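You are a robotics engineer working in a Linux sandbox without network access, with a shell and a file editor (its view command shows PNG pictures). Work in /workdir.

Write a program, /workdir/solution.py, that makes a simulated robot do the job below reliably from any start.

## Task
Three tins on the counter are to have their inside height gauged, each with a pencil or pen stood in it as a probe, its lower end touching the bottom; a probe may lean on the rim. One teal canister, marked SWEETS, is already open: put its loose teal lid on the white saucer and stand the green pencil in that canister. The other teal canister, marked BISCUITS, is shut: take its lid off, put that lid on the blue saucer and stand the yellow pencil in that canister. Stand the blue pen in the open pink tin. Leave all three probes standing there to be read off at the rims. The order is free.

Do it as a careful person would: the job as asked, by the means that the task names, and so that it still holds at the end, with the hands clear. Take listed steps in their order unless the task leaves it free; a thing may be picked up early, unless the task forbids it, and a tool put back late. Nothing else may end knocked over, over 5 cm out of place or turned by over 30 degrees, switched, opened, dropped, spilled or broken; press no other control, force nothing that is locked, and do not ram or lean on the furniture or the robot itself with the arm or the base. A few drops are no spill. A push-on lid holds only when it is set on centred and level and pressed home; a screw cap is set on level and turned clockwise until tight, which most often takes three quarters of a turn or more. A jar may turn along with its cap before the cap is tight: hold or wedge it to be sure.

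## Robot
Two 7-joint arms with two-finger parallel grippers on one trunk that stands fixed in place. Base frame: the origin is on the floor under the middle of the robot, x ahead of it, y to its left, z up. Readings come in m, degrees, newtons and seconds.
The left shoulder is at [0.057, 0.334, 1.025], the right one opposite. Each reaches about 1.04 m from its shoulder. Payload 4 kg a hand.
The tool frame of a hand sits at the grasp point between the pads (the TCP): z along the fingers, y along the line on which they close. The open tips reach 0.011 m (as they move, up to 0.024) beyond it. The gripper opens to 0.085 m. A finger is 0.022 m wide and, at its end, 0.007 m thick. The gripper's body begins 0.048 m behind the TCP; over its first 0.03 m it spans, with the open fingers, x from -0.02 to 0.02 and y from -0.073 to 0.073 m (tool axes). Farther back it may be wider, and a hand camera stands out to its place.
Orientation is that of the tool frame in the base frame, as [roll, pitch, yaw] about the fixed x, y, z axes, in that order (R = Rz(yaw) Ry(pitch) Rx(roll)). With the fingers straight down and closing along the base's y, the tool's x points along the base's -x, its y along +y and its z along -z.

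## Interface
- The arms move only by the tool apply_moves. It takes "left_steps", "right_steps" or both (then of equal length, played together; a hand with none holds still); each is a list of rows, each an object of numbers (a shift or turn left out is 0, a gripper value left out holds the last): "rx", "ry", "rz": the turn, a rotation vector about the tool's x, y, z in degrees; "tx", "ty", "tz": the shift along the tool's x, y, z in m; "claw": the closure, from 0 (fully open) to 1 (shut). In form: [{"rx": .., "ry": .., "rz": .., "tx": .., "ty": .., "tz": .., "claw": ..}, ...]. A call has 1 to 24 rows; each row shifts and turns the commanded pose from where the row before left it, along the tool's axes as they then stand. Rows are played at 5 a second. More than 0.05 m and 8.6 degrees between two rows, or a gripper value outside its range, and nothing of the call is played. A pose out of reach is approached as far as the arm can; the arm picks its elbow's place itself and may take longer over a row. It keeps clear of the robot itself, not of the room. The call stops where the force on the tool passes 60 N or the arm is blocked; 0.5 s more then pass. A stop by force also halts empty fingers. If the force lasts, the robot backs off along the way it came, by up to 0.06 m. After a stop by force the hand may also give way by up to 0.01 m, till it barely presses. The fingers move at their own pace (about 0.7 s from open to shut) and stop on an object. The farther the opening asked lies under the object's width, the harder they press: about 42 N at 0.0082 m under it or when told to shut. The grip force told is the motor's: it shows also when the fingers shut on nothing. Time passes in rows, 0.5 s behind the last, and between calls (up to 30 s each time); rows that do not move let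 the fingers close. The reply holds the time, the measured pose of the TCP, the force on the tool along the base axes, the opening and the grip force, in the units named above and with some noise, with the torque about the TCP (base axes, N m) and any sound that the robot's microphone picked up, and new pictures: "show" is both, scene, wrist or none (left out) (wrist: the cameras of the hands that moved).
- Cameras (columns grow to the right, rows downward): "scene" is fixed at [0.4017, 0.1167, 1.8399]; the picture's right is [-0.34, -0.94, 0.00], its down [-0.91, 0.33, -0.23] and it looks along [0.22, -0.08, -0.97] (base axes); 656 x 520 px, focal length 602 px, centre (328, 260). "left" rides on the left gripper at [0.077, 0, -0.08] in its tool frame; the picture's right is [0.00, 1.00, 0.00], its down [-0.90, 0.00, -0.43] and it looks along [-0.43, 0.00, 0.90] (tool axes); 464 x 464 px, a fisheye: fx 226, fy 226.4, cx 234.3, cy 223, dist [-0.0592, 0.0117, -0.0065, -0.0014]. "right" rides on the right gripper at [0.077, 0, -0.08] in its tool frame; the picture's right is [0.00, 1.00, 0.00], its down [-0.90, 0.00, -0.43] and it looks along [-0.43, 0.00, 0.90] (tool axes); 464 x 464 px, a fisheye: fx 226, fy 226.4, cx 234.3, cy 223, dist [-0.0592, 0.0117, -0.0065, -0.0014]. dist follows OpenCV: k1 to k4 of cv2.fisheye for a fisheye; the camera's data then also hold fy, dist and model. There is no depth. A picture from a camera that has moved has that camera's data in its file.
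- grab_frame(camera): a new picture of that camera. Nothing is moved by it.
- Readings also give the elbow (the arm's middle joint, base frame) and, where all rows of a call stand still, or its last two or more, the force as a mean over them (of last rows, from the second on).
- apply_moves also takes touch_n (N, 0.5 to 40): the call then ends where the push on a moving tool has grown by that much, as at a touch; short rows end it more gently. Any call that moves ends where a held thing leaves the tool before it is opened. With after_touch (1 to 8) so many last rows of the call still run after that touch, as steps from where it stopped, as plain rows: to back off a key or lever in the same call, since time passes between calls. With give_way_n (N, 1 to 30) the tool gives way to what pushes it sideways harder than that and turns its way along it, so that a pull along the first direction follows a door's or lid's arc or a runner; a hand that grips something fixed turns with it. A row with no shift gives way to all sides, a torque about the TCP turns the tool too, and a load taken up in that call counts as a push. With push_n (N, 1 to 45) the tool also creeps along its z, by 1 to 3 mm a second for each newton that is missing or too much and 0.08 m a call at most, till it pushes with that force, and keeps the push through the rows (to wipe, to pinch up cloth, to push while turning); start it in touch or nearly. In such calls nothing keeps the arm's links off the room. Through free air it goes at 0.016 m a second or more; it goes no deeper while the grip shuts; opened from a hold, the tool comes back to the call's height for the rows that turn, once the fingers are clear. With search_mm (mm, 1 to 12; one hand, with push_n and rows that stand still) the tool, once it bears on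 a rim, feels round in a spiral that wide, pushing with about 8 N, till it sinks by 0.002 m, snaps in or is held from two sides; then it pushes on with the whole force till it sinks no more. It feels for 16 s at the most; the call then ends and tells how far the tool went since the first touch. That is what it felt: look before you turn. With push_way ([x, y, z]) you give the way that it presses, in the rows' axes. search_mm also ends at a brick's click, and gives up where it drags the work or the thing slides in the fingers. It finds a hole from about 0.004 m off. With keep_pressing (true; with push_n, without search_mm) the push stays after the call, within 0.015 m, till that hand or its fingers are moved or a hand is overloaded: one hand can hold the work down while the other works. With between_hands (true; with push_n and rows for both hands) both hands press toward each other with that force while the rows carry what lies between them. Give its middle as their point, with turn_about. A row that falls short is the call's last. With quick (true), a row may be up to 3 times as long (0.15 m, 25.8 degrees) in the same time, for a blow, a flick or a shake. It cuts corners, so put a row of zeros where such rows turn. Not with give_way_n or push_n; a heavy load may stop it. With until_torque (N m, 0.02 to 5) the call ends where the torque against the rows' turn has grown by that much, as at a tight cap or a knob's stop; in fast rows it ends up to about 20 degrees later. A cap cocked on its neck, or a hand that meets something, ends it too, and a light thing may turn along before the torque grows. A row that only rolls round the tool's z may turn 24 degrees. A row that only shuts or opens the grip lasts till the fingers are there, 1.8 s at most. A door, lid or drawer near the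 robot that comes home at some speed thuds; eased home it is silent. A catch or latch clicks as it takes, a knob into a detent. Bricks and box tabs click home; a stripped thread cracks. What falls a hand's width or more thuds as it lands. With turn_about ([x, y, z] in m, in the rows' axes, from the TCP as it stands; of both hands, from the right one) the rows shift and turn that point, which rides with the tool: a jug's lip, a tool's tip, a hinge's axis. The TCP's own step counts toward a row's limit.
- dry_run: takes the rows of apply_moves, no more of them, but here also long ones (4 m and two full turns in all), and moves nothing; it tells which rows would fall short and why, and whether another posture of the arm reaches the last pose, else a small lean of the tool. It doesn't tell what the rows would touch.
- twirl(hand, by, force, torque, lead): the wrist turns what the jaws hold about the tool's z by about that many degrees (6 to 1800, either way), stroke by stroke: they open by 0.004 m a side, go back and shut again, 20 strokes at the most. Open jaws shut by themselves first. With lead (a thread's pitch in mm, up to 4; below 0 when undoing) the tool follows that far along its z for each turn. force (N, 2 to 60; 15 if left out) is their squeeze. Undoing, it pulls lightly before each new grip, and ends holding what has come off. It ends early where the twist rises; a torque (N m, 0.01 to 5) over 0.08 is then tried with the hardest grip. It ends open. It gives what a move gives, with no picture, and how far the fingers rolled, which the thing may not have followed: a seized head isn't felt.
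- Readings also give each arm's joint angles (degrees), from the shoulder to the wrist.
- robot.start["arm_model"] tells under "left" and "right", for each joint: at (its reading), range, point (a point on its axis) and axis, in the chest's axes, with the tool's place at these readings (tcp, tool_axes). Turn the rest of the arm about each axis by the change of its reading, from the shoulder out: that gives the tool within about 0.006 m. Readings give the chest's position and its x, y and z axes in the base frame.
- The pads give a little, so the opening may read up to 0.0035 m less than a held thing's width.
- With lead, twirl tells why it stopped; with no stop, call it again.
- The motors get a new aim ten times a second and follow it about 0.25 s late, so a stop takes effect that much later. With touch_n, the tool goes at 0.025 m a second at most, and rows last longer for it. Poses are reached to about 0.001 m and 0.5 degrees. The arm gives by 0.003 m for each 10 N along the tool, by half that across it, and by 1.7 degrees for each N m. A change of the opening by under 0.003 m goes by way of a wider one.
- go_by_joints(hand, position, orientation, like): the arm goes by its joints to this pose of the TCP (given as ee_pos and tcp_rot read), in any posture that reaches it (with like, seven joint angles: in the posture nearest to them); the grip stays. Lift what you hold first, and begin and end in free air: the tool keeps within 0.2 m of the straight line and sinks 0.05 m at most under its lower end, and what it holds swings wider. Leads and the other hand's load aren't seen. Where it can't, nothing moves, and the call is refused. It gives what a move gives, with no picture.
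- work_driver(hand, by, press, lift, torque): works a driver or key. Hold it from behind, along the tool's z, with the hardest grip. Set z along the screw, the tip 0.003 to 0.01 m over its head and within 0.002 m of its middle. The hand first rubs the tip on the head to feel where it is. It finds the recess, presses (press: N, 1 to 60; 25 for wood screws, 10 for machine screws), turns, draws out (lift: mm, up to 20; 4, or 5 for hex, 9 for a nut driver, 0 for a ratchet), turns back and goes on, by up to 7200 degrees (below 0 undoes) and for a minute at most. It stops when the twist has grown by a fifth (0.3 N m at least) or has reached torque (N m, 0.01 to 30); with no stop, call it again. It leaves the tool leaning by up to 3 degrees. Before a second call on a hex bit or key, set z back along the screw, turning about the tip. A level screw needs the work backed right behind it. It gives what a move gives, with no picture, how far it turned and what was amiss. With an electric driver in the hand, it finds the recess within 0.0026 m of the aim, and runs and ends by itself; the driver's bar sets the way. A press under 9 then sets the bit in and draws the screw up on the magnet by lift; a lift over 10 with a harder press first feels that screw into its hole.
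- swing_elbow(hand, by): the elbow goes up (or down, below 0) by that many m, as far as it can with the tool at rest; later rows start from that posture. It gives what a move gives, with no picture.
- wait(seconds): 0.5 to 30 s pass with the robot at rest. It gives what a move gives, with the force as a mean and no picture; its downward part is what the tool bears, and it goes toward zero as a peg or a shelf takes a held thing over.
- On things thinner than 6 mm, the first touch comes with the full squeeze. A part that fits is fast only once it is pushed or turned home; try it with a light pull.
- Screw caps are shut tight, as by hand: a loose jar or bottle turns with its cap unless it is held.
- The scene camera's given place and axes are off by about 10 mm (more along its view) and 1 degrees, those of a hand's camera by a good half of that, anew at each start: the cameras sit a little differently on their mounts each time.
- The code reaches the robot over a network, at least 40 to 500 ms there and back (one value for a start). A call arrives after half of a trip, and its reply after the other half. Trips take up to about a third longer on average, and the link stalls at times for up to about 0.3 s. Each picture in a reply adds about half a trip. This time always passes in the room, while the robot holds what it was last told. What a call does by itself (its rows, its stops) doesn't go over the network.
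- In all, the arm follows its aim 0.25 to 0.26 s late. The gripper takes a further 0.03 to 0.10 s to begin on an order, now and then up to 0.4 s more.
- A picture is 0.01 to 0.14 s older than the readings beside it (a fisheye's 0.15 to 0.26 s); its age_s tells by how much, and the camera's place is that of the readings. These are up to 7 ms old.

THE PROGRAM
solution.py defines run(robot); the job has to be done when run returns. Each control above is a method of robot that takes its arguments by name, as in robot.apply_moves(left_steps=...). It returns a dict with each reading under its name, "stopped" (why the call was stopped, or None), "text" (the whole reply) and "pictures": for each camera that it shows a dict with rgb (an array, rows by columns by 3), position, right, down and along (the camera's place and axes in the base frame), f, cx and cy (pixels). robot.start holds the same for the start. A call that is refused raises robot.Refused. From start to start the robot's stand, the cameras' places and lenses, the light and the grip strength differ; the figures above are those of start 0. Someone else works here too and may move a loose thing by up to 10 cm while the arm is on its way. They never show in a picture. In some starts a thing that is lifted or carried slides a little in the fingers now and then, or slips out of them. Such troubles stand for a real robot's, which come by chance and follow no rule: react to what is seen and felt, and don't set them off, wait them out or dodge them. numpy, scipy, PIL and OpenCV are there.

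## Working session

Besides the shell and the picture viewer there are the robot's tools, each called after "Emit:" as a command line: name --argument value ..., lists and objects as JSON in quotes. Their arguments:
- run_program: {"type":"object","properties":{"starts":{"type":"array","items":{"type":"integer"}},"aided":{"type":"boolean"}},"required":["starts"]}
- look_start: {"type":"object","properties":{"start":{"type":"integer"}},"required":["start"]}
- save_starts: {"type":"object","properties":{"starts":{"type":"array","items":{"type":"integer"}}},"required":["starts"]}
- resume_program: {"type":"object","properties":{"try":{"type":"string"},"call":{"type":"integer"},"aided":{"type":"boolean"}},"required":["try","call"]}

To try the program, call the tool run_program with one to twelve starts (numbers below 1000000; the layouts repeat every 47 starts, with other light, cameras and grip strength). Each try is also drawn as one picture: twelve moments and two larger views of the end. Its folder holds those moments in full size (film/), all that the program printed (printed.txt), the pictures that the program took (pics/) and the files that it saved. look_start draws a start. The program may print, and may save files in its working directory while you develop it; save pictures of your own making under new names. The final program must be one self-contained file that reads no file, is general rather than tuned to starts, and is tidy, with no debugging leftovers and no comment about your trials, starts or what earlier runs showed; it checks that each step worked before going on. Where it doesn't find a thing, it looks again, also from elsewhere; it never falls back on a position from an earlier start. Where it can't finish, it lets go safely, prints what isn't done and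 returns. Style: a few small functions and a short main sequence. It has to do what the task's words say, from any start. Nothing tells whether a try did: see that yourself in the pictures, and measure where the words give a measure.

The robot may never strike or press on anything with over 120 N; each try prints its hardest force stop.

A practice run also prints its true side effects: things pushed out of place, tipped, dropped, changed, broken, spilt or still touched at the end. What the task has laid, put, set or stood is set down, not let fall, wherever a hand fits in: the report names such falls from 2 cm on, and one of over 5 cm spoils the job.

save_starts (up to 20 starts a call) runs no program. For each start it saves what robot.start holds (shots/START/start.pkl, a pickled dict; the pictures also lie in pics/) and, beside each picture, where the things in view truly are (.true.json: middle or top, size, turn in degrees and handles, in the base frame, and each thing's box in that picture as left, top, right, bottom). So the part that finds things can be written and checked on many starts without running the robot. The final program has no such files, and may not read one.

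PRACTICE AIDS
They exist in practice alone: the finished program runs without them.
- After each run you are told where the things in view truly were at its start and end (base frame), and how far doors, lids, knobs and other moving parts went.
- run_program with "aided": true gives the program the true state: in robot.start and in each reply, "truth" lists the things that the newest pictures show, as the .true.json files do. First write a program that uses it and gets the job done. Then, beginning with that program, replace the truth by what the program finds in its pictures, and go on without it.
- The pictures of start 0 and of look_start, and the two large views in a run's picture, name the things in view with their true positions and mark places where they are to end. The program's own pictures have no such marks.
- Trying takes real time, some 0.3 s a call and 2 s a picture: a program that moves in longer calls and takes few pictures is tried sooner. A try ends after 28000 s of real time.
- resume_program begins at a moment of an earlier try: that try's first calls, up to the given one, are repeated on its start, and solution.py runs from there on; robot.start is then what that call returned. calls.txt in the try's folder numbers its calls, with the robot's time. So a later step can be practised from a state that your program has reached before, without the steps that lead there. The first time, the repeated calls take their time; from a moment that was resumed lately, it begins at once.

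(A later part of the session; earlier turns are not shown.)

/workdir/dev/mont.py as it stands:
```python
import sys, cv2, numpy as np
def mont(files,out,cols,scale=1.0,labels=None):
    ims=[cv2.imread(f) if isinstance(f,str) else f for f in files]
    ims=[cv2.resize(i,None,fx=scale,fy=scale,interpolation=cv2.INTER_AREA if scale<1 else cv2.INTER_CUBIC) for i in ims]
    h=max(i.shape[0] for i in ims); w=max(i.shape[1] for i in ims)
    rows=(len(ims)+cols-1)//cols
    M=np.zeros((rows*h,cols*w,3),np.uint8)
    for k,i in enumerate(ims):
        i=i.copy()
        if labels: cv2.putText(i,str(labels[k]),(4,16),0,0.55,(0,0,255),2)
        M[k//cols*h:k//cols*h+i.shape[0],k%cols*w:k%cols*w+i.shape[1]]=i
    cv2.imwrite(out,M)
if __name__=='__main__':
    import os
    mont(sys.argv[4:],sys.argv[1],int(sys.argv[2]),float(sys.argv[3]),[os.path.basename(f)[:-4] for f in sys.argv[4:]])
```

```bash
cd /workdir; ls runs/003_start0 runs/003_start0/film; cut -c1-330 runs/003_start0/printed.txt | head -120
```

```text
runs/003_start0:
calls.txt
film
film.png
log.pkl
pics
printed.txt
solution.py

runs/003_start0/film:
00_0s.png
01_6s.png
02_12s.png
03_12s.png
04_18s.png
05_23s.png
06_32s.png
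07_38s.png
08_44s.png
09_44s.png
10_50s.png
11_52s.png
[{'name': 'canister', 'centre': [0.79, 0.19, 0.835], 'size': [0.096, 0.096, 0.15], 'yaw': -90.0, 'tilt': 0, 'foot_top_z': [0.76, 0.91]}, {'name': 'pencil', 'centre': [0.62, 0.11, 0.764], 'size': [0.172, 0.008, 0.008], 'yaw': 0.0, 'tilt': 0, 'foot_top_z': [0.76, 0.768]}, {'name': 'pencil', 'centre': [0.62, -0.08, 0.764], 'size': 
right t 0.8 [0.423, -0.1825, 1.1602] [179.9, 0.1, 180.0] F [0.3, -0.1, -0.7] w 0.0851 0.1 J [-9.5, 14.9, -43.7, 72.5, 10.3, 96.4, 147.9] None
    err [ 0.2 -1.5  1.2] 0.0
{'stopped': None, 'text': 'every row is in reach', 'every row is in reach': '', 'truth': [{'name': 'canister', 'centre': [0.79, 0.19, 0.835], 'size': [0.096, 0.096, 0.15], 'yaw': -90.0, 'tilt': 0, 'foot_top_z': [0.76, 0.91]}, {'name': 'pencil', 'centre': [0.62, 0.11, 0.764], 'size': [0.172, 0.008, 0.008], 'yaw': 0.0, 'tilt': 0, 
right t 6.0 [0.5457, -0.2422, 0.9777] [-179.9, -29.7, 10.1] F [-0.6, -0.9, 0.2] w 0.0851 0.0 J [1.2, 12.7, -10.5, 114.5, 6.6, 23.3, -6.2] None
    err [-0.5  1.4 -1.2] 0.44
dict_keys(['stopped', 'text', 'taken', 'truth', 'pictures'])
taken
[{'name': 'canister', 'centre': [0.79, 0.19, 0.835], 'size': [0.096, 0.096, 0.15], 'yaw': -90.0, 'tilt': 0, 'foot_top_z': [0.76, 0.91]}, {'name': 'pencil', 'centre': [0.62, 0.11, 0.764], 'size': [0.172, 0.008, 0.008], 'yaw': 0.0, 'tilt': 0, 'foot_top_z': [0.76, 0.768]}, {'name': 'jar', 'top': [0.79, 0.19, 0.764], 'size': [0.068,
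right t 7.3 [0.5452, -0.242, 0.9779] [-180.0, -29.7, 10.7] F [0.0, 0.7, 0.5] w 0.0551 0.0 J [0.7, 12.7, -11.0, 114.5, 6.2, 23.4, -5.1] None
right t 8.9 [0.5821, -0.2409, 0.8658] [179.8, -30.1, 10.4] F [-0.6, -0.8, 0.6] w 0.0551 0.1 J [7.8, 28.4, -2.1, 117.8, 11.5, 3.8, -10.4] None
    err [ 1.4 -3.6 -2.5] 0.26
right t 12.1 [0.6148, -0.2277, 0.8113] [-179.7, -30.3, 10.1] F [0.8, -0.6, -0.9] w 0.0551 0.1 J [10.4, 38.1, 0.3, 113.7, 10.8, -2.1, -11.0] None
    err [1.2 3.5 0. ] 0.45
right t 13.6 [0.6146, -0.2275, 0.8128] [-179.8, -30.3, 10.1] F [0.4, 0.6, 2.8] w 0.0213 41.3 J [10.5, 37.9, 0.4, 113.8, 10.8, -2.1, -11.0] None
right t 16.1 [0.6129, -0.2287, 0.8538] [-179.7, -30.3, 10.0] F [0.0, -0.5, -0.4] w 0.0213 41.8 J [8.6, 32.7, -2.1, 112.5, 10.9, 4.6, -10.5] None
    err [-1.7 -1.2  1. ] 0.1
[{'name': 'canister', 'centre': [0.79, 0.19, 0.835], 'size': [0.096, 0.096, 0.15], 'yaw': -90.0, 'tilt': 0, 'foot_top_z': [0.76, 0.91]}, {'name': 'pencil', 'centre': [0.62, 0.11, 0.764], 'size': [0.172, 0.008, 0.008], 'yaw': 0.0, 'tilt': 0, 'foot_top_z': [0.76, 0.768]}, {'name': 'jar', 'top': [0.79, 0.19, 0.764], 'size': [0.068,
right t 18.0 [0.7039, -0.358, 0.8531] [-179.6, -30.2, 10.0] F [-0.2, 0.4, 0.1] w 0.0213 42.1 J [-19.1, 42.6, -19.7, 94.3, 14.3, 16.2, 5.1] None
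    err [ 1.   0.7 -0.7] 0.14
right t 18.9 [0.7024, -0.3583, 0.8718] [-179.8, -30.2, 10.1] F [0.4, -1.2, -0.7] w 0.0213 41.7 J [-19.6, 40.7, -20.5, 93.7, 13.9, 18.6, 5.3] None
    err [-1.5 -0.3  1.8] 0.17
right t 21.8 [0.7036, -0.3586, 0.8256] [-179.7, -30.3, 10.0] F [0.1, -1.5, 0.7] w 0.0213 41.7 J [-18.0, 45.1, -17.9, 95.4, 14.7, 12.3, 4.9] stopped in row 3 (right hand): the force on the tool changed by as much as was asked; the commanded pose now lies on the row's line, as far along as the tool got
    err [ 1.2 -0.3 25.6] 0.14
t: 21.8
left_ee_pos: [0.4749, 0.2642, 1.0584]
left_tcp_rot: [180.0, 0.0, -180.0]
left_force: [0.4, -0.6, -0.1]
left_wrist_torque: [-0.01, 0.02, 0.02]
left_width: 0.0851
left_gripper_force: 0.0
left_joint angles: [-35.2, 32.0, -74.0, 84.5, 30.7, 86.3, 141.6]
left_elbow: [0.2313, 0.4623, 1.3854]
right_ee_pos: [0.7036, -0.3586, 0.8256]
right_tcp_rot: [-179.7, -30.3, 10.0]
right_force: [0.1, -1.5, 0.7]
right_wrist_torque: [0.03, -0.01, 0.01]
right_width: 0.0213
right_gripper_force: 41.7
right_joint angles: [-18.0, 45.1, -17.9, 95.4, 14.7, 12.3, 4.9]
right_elbow: [0.3406, -0.4255, 1.3228]
right joints allow a turn about the tool's z of: [250.0, -220.0]
chest position: [-0.0002, -0.0, 1.0247]
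chest axes: [[1.0, 0.0, 0.0], [0.0, 1.0, 0.0], [0.0, 0.0, 1.0]]
stopped in row 3 (right hand): the force on the tool changed by as much as was asked; the commanded pose now lies on the row's line, as far along as the tool got
right t 23.0 [0.7036, -0.3586, 0.8255] [-179.7, -30.3, 10.1] F [-0.4, 0.8, -0.5] w 0.0518 0.0 J [-18.0, 45.1, -17.9, 95.4, 14.7, 12.3, 4.9] None
[{'name': 'canister', 'centre': [0.79, 0.19, 0.835], 'size': [0.096, 0.096, 0.15], 'yaw': -90.0, 'tilt': 0, 'foot_top_z': [0.76, 0.91]}, {'name': 'pencil', 'centre': [0.62, 0.11, 0.764], 'size': [0.172, 0.008, 0.008], 'yaw': 0.0, 'tilt': 0, 'foot_top_z': [0.76, 0.768]}, {'name': 'pencil', 'centre': [0.62, -0.08, 0.764], 'size': 
right t 25.0 [0.6311, -0.3718, 0.9556] [-179.7, -30.3, 10.0] F [-0.7, -0.8, -0.1] w 0.0518 0.0 J [-30.2, 27.1, -29.0, 101.7, 9.3, 25.1, 9.9] None
    err [1.3 0.4 0.2] 0.1
left t 26.1 [0.4756, 0.2656, 1.0787] [180.0, 0.1, -180.0] F [-0.1, -0.5, 0.1] w 0.0851 0.1 J [-35.0, 31.2, -74.4, 81.3, 30.0, 89.4, 142.8] None
    err [0.6 1.4 0.3] 0.1
{'stopped': None, 'text': 'every row is in reach', 'every row is in reach': '', 'truth': [{'name': 'canister', 'centre': [0.79, 0.19, 0.835], 'size': [0.096, 0.096, 0.15], 'yaw': -90.0, 'tilt': 0, 'foot_top_z': [0.76, 0.91]}, {'name': 'pencil', 'centre': [0.62, 0.11, 0.764], 'size': [0.172, 0.008, 0.008], 'yaw': 0.0, 'tilt': 0, 
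left t 31.6 [0.7168, 0.2042, 1.1153] [180.0, -30.0, -11.2] F [0.6, -0.6, 0.8] w 0.0851 0.1 J [-3.9, 30.9, -27.6, 63.1, 19.2, 59.4, -10.8] None
    err [ 0.4 -0.3  0.4] 0.09
dict_keys(['stopped', 'text', 'taken', 'truth', 'pictures'])
taken
[{'name': 'canister', 'centre': [0.79, 0.19, 0.835], 'size': [0.096, 0.096, 0.15], 'yaw': -90.0, 'tilt': 0, 'foot_top_z': [0.76, 0.91]}, {'name': 'pencil', 'centre': [0.62, 0.11, 0.764], 'size': [0.172, 0.008, 0.008], 'yaw': 0.0, 'tilt': 0, 'foot_top_z': [0.76, 0.768]}, {'name': 'jar', 'top': [0.79, 0.19, 0.764], 'size': [0.068,
left t 32.7 [0.716, 0.2043, 1.1148] [180.0, -30.0, -11.2] F [0.2, -0.1, -0.1] w 0.0553 0.1 J [-4.0, 30.8, -27.6, 63.4, 19.1, 59.2, -10.8] None
left t 34.1 [0.7513, 0.1983, 1.0058] [-180.0, -30.1, -11.3] F [-0.5, 0.6, 0.7] w 0.0553 0.0 J [-2.8, 38.7, -25.7, 70.1, 24.0, 45.3, -14.9] None
    err [0.5 0.6 1.5] 0.21
left t 37.5 [0.7807, 0.1905, 0.9449] [180.0, -29.8, -10.8] F [0.3, 0.3, 0.0] w 0.0553 0.0 J [-0.2, 45.6, -22.7, 68.0, 25.7, 40.6, -16.5] None
    err [-2.9 -0.8 -2.4] 0.37
left t 38.9 [0.781, 0.1899, 0.9489] [180.0, -30.1, -10.8] F [-0.1, -0.6, 4.1] w 0.0213 41.9 J [-0.2, 45.3, -22.7, 67.9, 25.7, 40.7, -16.5] None
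left t 41.3 [0.7824, 0.1894, 0.9856] [-179.9, -29.6, -10.9] F [0.4, -1.1, -1.2] w 0.0213 42.1 J [-0.1, 44.0, -23.7, 63.1, 24.1, 47.0, -14.4] None
    err [ 1.4 -0.5 -3.3] 0.51
[{'name': 'canister', 'centre': [0.791, 0.189, 0.835], 'size': [0.096, 0.096, 0.15], 'yaw': -90.0, 'tilt': 0, 'foot_top_z': [0.76, 0.91]}, {'name': 'pencil', 'centre': [0.62, 0.11, 0.764], 'size': [0.172, 0.008, 0.008], 'yaw': 0.0, 'tilt': 0, 'foot_top_z': [0.76, 0.768]}, {'name': 'jar', 'top': [0.791, 0.189, 0.764], 'size': [0.
left t 43.8 [0.6939, 0.3788, 0.9829] [-179.9, -29.6, -10.9] F [-0.1, 0.2, 0.2] w 0.0213 41.9 J [-30.1, 34.1, -34.4, 85.7, 17.9, 37.0, 4.6] None
    err [ 1.5 -0.6 -2.7] 0.0
left t 45.4 [0.6961, 0.3779, 0.8665] [-180.0, -29.9, -10.9] F [0.0, -0.1, -0.5] w 0.0213 42.2 J [-25.5, 42.1, -26.3, 94.2, 22.2, 19.2, 1.4] None
    err [ 2.2 -0.9 -3.5] 0.32
left t 48.4 [0.6939, 0.3777, 0.8261] [179.9, -29.9, -10.8] F [0.1, 0.3, 1.3] w 0.0213 41.3 J [-23.5, 45.4, -22.8, 96.4, 23.3, 13.3, 0.5] stopped in row 3 (left hand): the force on the tool changed by as much as was asked; the commanded pose now lies on the row's line, as far along as the tool got
    err [-2.2 -0.2 26.1] 0.1
t: 48.4
left_ee_pos: [0.6939, 0.3777, 0.8261]
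left_tcp_rot: [179.9, -29.9, -10.8]
left_force: [0.1, 0.3, 1.3]
left_wrist_torque: [-0.03, -0.06, -0.02]
left_width: 0.0213
left_gripper_force: 41.3
left_joint angles: [-23.5, 45.4, -22.8, 96.4, 23.3, 13.3, 0.5]
left_elbow: [0.3338, 0.4544, 1.3217]
right_ee_pos: [0.6308, -0.3717, 0.9555]
right_tcp_rot: [-179.7, -30.3, 10.1]
right_force: [1.0, 0.3, -0.6]
right_wrist_torque: [-0.01, 0.0, -0.01]
right_width: 0.0518
right_gripper_force: 0.1
right_joint angles: [-30.2, 27.1, -29.1, 101.7, 9.2, 25.2, 10.0]
right_elbow: [0.2188, -0.4299, 1.4006]
left joints allow a turn about the tool's z of: [210.0, -260.0]
chest position: [-0.0003, -0.0, 1.0247]
chest axes: [[1.0, 0.0, 0.0001], [0.0, 1.0, 0.0], [-0.0001, 0.0, 1.0]]
stopped in row 3 (left hand): the force on the tool changed by as much as was asked; the commanded pose now lies on the row's line, as far along as the tool got
left t 49.5 [0.6939, 0.3778, 0.8262] [179.9, -29.9, -10.8] F [0.2, -0.4, -0.3] w 0.0511 0.1 J [-23.5, 45.4, -22.8, 96.3, 23.3, 13.3, 0.5] None
[{'name': 'canister', 'centre': [0.791, 0.189, 0.835], 'size': [0.096, 0.096, 0.15], 'yaw': -90.0, 'tilt': 0, 'foot_top_z': [0.76, 0.91]}, {'name': 'pencil', 'centre': [0.62, 0.11, 0.764], 'size': [0.172, 0.008, 0.008], 'yaw': 0.0, 'tilt': 0, 'foot_top_z': [0.76, 0.768]}, {'name': 'jar', 'top': [0.791, 0.189, 0.764], 'size': [0.
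left t 51.2 [0.6195, 0.3913, 0.9556] [-180.0, -29.9, -10.9] F [-0.2, 0.5, 0.7] w 0.0511 0.1 J [-38.8, 28.3, -37.4, 102.5, 15.8, 26.3, 7.5] None
    err [-0.8 -1.  -0.5] 0.1
{'stopped': None, 'text': 'every row is in reach', 'every row is in reach': '', 'truth': [{'name': 'canister', 'centre': [0.791, 0.189, 0.835], 'size': [0.096, 0.096, 0.15], 'yaw': -90.0, 'tilt': 0, 'foot_top_z': [0.76, 0.91]}, {'name': 'pencil', 'centre': [0.62, 0.11, 0.764], 'size': [0.172, 0.008, 0.008], 'yaw': 0.0, 'tilt': 0
{'stopped': None, 'text': 'left hand would fall short: row 1 (row 1: joint 7 at its end (1 is at the shoulder); short by 0.0 m and 84.0 degrees; another posture of the arm reaches the last pose)', 'left hand would fall short': 'row 1 (row 1: joint 7 at its end (1 is at the shoulder); short by 0.0 m and 84.0 degrees; another post
```

```bash
cd /workdir; python3 - <<'E'
import sys,pickle; sys.path.insert(0,'dev')
from mont import mont
L=pickle.load(open('runs/003_start0/log.pkl','rb'))
ims=[(t,list(r['pictures'].values())[0]['rgb'][...,::-1]) for t,r in L if t in('pre','near','shut','over','over2','after')]
mont([i for t,i in ims],'dev/w.png',4,1.0,[t for t,i in ims])
E
```

```text
(no output)
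```

View /workdir/dev/w.png

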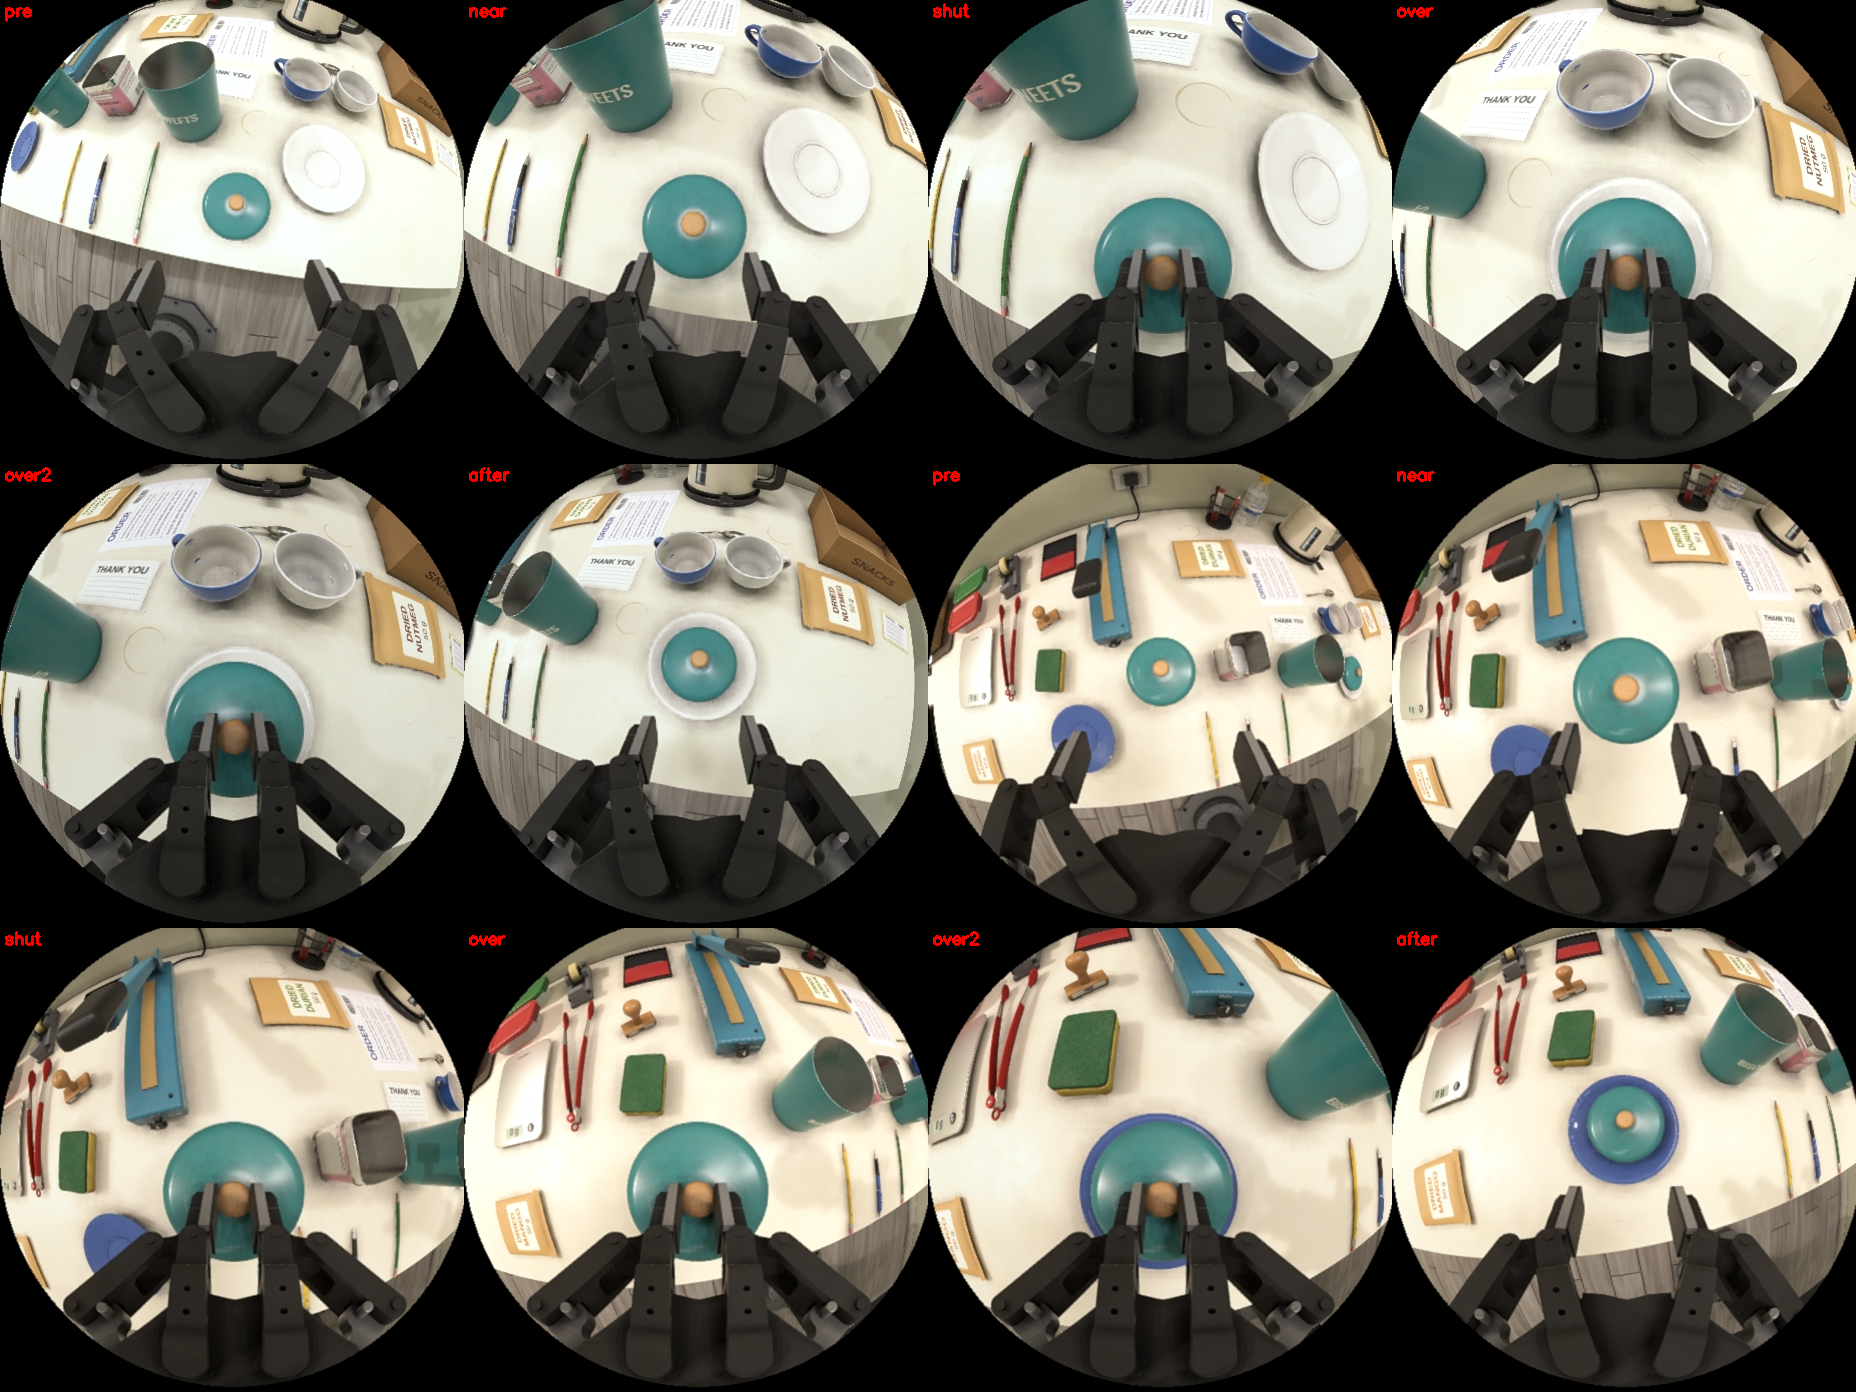

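```bash
cd /workdir; tail -5 runs/003_start0/calls.txt | cut -c1-200; cat > solution.py <<'E'
import pickle
import numpy as np
from scipy.spatial.transform import Rotation as Ro

LOG=[]
def frame(heading, tilt, roll=0.0):
    h, t = np.radians([heading, tilt])
    z = np.array([np.sin(t)*np.cos(h), np.sin(t)*np.sin(h), -np.cos(t)])
    x = np.array([np.cos(t)*np.cos(h), np.cos(t)*np.sin(h), np.sin(t)])
    return np.column_stack([x, np.cross(z, x), z]) @ Ro.from_euler('z', roll, degrees=True).as_matrix()

class Hand:
    def __init__(s, robot, side):
        s.r, s.side, s.last = robot, side, robot.start
        s.sign = 1 if side=='left' else -1
        s.cp,s.cR=s.p,s.R
    @property
    def p(s): return np.array(s.last[s.side+'_ee_pos'])
    @property
    def R(s): return Ro.from_euler('xyz', s.last[s.side+'_tcp_rot'], degrees=True).as_matrix()
    def heading(s, p): return np.degrees(np.arctan2(p[1]-s.sign*0.334, p[0]-0.057))
    def rows(s, p1, R1, step=0.03, about=np.zeros(3)):
        p0, R0 = s.cp, s.cR
        ax = np.cross(R0[:,2], R1[:,2]); n=np.linalg.norm(ax)
        swing = ax/max(n,1e-9)*np.arctan2(n, R0[:,2]@R1[:,2])
        tw = Ro.from_matrix((Ro.from_rotvec(swing).as_matrix()@R0).T@R1).as_rotvec(degrees=True)[2]
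        j7 = s.last[s.side+'_joint angles'][6]
        if abs(j7+s.sign*tw)>215: tw -= 360*np.sign(tw)
        n = int(np.ceil(max(np.linalg.norm(p1-p0)/step, np.hypot(np.degrees(np.linalg.norm(swing)), tw)/7.5, 1)))
        out=[]; p,R=p0,R0
        for k in range(1,n+1):
            u=k/n
            q=p0+(p1-p0)*u; Q=Ro.from_rotvec(swing*u).as_matrix()@R0@Ro.from_euler('z',tw*u,degrees=True).as_matrix()
            out.append(dict(zip(('tx','ty','tz','rx','ry','rz'), map(float,[*(R.T@(q-p)), *Ro.from_matrix(R.T@Q).as_rotvec(degrees=True)]))))
            p,R=q,Q
        return out
    def play(s, rows, **kw):
        for i in range(0,len(rows),24):
            s.last = s.r.apply_moves(**{s.side+'_steps': rows[i:i+24]}, **kw)
            if s.last['stopped']: break
        L=s.last
        print(s.side[0], 't',L['t'], L[s.side+'_ee_pos'], L[s.side+'_tcp_rot'], 'F',L[s.side+'_force'],'w',L[s.side+'_width'],L[s.side+'_gripper_force'], 'J',np.round(L[s.side+'_joint angles']).astype(int), (L['stopped'] or '')[:60], [k for k in L if 'short' in k or 'sound' in k])
    def go(s, p, R=None, step=0.03, **kw):
        R = s.cR if R is None else R
        s.play(s.rows(np.array(p), R, step), **kw)
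        s.cp,s.cR=(s.p,s.R) if s.last['stopped'] else (np.array(p),R)
        print('    err', np.round((s.p-p)*1000,1), round(np.degrees(Ro.from_matrix(s.R.T@R).magnitude()),2))
    def claw(s,c): s.play([{'claw':c}])
    def snap(s, tag, cam=None):
        r=s.r.grab_frame(camera=cam or s.side)
        LOG.append((tag,{k:v for k,v in r.items()}))
        print('   ',tag,[(t['name'],t['centre'],t['yaw'],t['tilt'],t['foot_top_z']) for t in r.get('truth',[]) if t['name'] in('pencil','pen')])
        return r

def probe(h, end, length, rad, tin, lean):
    a=30
    R=frame(0,a,180)
    C=np.array([0.011,0,0.024])
    s=0.012
    corner=np.array([end[0]+s,end[1],0.76])
    p=corner-R@C
    h.go([*h.cp[:2],1.0])
    h.go(p+[0,0,0.2],R); h.snap('pre')
    h.claw(0.65)
    h.go(p+[0,0,0.06]); h.snap('near')
    h.go(p+[0,0,0.008])
    h.go(p+[0,0,-0.008],step=0.001,touch_n=2.5)
    h.go(h.cp+[0,0,0.001]); h.snap('at')
    h.claw(1)
    tip=R.T@(np.array([end[0]+length,end[1],0.76+rad])-h.p)
    print('tip',tip)
    h.go(h.cp+[0,0,0.03],step=0.006); h.snap('lift')
    h.go(h.cp+[0.03,0,0.22]); h.snap('high')
    psi=h.heading(tin)
    R=frame(psi,90-a-8)
    top=np.array([*tin,0.94])
    h.go([*(top-R@tip)[:2]-[0.12,0],1.1],R); h.snap('flipped')
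    h.go(top-R@tip,R); h.snap('over'); h.snap('over','scene')
    foot=np.array([*tin,0.764])
    h.go(foot+[0,0,0.012]-R@tip,step=0.015); h.snap('in')
    R=frame(psi,90-a-lean)
    h.go(foot+[0,0,0.008]-R@tip,R,step=0.005)
    h.go(h.cp-[0,0,0.02],step=0.001,touch_n=2); h.snap('down')
    print('foot',h.p+h.R@tip)
    h.claw(0.78); h.snap('open')
    h.go(h.cp-R[:,2]*0.03+[0,0,0.02],step=0.01)
    h.go(h.cp+[0,0,0.07]); h.snap('after')
    h.go([0.55,h.sign*0.3,1.05],frame(0,30)); h.snap('after','scene')

def run(robot):
    L,Rr=Hand(robot,'left'),Hand(robot,'right')
    try:
        probe(Rr,[0.534,-0.08],0.172,0.004,np.array([0.76,-0.13]),14)
        probe(L,[0.534,0.11],0.172,0.004,np.array([0.791,0.189]),14)
        probe(L,[0.539,0.02],0.142,0.005,np.array([0.80,0.03]),14)
    finally:
        pickle.dump(LOG,open('log.pkl','wb'))
E
```

```text
42 49.6 s grab_frame
43 51.2 s apply_moves
44 51.3 s grab_frame
45 51.4 s dry_run
46 51.5 s dry_run
```

Emit:
resume_program --try "003_start0" --call 43 --aided true

```text
start 0: the program ran to its end; ended at 179 s after 96 calls; force stops 0; side effects: pens pencil2 on the floor; pens pencil2 was dropped, not set down; picture: runs/004_start0/film.png
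truly, at the start (base frame, m): canister middle [0.79, 0.19, 0.835], turned -90.0 degrees; pencil middle [0.62, 0.11, 0.764], turned 0.0 degrees; pencil middle [0.62, -0.08, 0.764], turned 0.0 degrees; jar top [0.76, -0.13, 0.764], turned -90.0 degrees; pen middle [0.61, 0.02, 0.765], turned 0.0 degrees; lid middle [0.62, -0.23, 0.782], turned -90.0 degrees; saucer top [0.71, -0.36, 0.766], turned -90.0 degrees; lid middle [0.79, 0.19, 0.918], turned -90.0 degrees; saucer top [0.7, 0.38, 0.766], turned -90.0 degrees; saucer middle [0.7, 0.38, 0.77], turned -90.0 degrees
truly, at the end (base frame, m): canister middle [0.793, 0.189, 0.835], turned -88.0 degrees; pencil middle [0.266, 0.138, 0.004], turned 149.0 degrees; jar top [0.793, 0.189, 0.764], turned -88.0 degrees; pencil middle [0.782, -0.125, 0.847], turned -169.0 degrees; pen middle [0.654, 0.059, 0.765], turned 51.0 degrees; tea top [0.801, 0.03, 0.764], turned -89.0 degrees; lid middle [0.708, -0.357, 0.794], turned -90.0 degrees; saucer top [0.71, -0.36, 0.766], turned -90.0 degrees; lid middle [0.703, 0.377, 0.794], turned -90.0 degrees; saucer top [0.701, 0.38, 0.766], turned -90.0 degrees; saucer middle [0.701, 0.38, 0.77], turned -90.0 degrees; saucer middle [0.71, -0.36, 0.77], turned -90.0 degrees; canister middle [0.76, -0.13, 0.835], turned -90.0 degrees; teacup middle [0.87, -0.3, 0.791], turned 60.0 degrees; sealer timer dial middle [0.881, 0.27, 0.788], turned to 0.0 degrees (shut 0.0, open 180.0); sponge middle [0.86, 0.43, 0.776]
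truly, parts that move: sealer timer dial turns from 0 (shut) to 180 (open) degrees: 0 at the start, 0 to 0 on the way, 0 at the end; sealer arm turns from -24 (shut) to 0 (open) degrees: -24 at the start, -24 to -24 on the way, -24 at the end; left stock cupboard door turns from 0 (shut) to 108 (open) degrees: 0 at the start, 0 to 0 on the way, 0 at the end
.0 33.7 J [  5  41 -34  70  50  27 -34]  []
    err [ 1.8  0.3 -0.7] 0.33
    over [('pencil', [0.266, 0.138, 0.004], 149.0, 0, [0.0, 0.008]), ('pencil', [0.782, -0.125, 0.847], -169.0, 74, [0.763, 0.931]), ('pen', [0.654, 0.059, 0.765], 51.0, 179, [0.76, 0.77])]
    over [('pencil', [0.266, 0.138, 0.004], 149.0, 0, [0.0, 0.008]), ('pencil', [0.782, -0.125, 0.847], -169.0, 74, [0.763, 0.931]), ('pen', [0.654, 0.059, 0.765], 51.0, 179, [0.76, 0.77])]
l t 165.1 [0.7947, 0.0295, 0.9099] [-180.0, -51.9, -22.4] F [0.5, -0.2, -0.2] w 0.0 33.8 J [ 26  48   6  83  54  -5 -57]  []
    err [-0.4 -0.2 -0.6] 0.18
    in [('pencil', [0.266, 0.138, 0.004], 149.0, 0, [0.0, 0.008]), ('pencil', [0.782, -0.125, 0.847], -169.0, 74, [0.763, 0.931]), ('pen', [0.654, 0.059, 0.765], 51.0, 179, [0.76, 0.77])]
l t 166.4 [0.8075, 0.0237, 0.9069] [-179.9, -45.8, -22.4] F [-0.7, 0.9, 0.2] w 0.0 33.3 J [ 11  53 -22  72  57  17 -44]  []
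    err [-0.6 -0.7  0.7] 0.23
l t 171.1 [0.8091, 0.0237, 0.8845] [-179.9, -45.8, -22.3] F [-1.4, 0.1, -0.7] w 0.0 33.8 J [ 12  54 -20  73  60  14 -48]  []
    err [ 1.  -0.7 -1.7] 0.21
    down [('pencil', [0.266, 0.138, 0.004], 149.0, 0, [0.0, 0.008]), ('pencil', [0.782, -0.125, 0.847], -169.0, 74, [0.763, 0.931]), ('pen', [0.654, 0.059, 0.765], 51.0, 179, [0.76, 0.77])]
foot [0.80057582 0.02962858 0.75028759]
l t 172.2 [0.8091, 0.0236, 0.8848] [-179.9, -45.8, -22.4] F [0.4, 0.1, 0.8] w 0.0187 0.0 J [ 12  54 -20  73  60  14 -48]  []
    open [('pencil', [0.266, 0.138, 0.004], 149.0, 0, [0.0, 0.008]), ('pencil', [0.782, -0.125, 0.847], -169.0, 74, [0.763, 0.931]), ('pen', [0.654, 0.059, 0.765], 51.0, 179, [0.76, 0.77])]
l t 173.9 [0.7888, 0.0332, 0.9262] [-179.9, -45.8, -22.4] F [-0.6, 0.0, 0.2] w 0.0187 0.1 J [ 10  49 -23  77  57  17 -46]  []
    err [ 0.6  0.6 -0.9] 0.23
l t 175.2 [0.789, 0.0323, 0.9964] [-179.9, -45.8, -22.3] F [-0.6, 0.0, 0.9] w 0.0187 0.0 J [  5  46 -34  72  52  28 -37]  []
    err [ 0.8 -0.3 -0.7] 0.21
    after [('pencil', [0.266, 0.138, 0.004], 149.0, 0, [0.0, 0.008]), ('pencil', [0.782, -0.125, 0.847], -169.0, 74, [0.763, 0.931]), ('pen', [0.654, 0.059, 0.765], 51.0, 179, [0.76, 0.77])]
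l t 178.7 [0.5526, 0.2977, 1.0482] [-180.0, -30.0, -0.1] F [-0.4, -0.3, -0.4] w 0.0187 0.1 J [-35  11 -47 106  21  38 -23]  []
    err [ 2.6 -2.3 -1.8] 0.1
    after [('pencil', [0.266, 0.138, 0.004], 149.0, 0, [0.0, 0.008]), ('pencil', [0.782, -0.125, 0.847], -169.0, 74, [0.763, 0.931]), ('pen', [0.654, 0.059, 0.765], 51.0, 179, [0.76, 0.77])]
```

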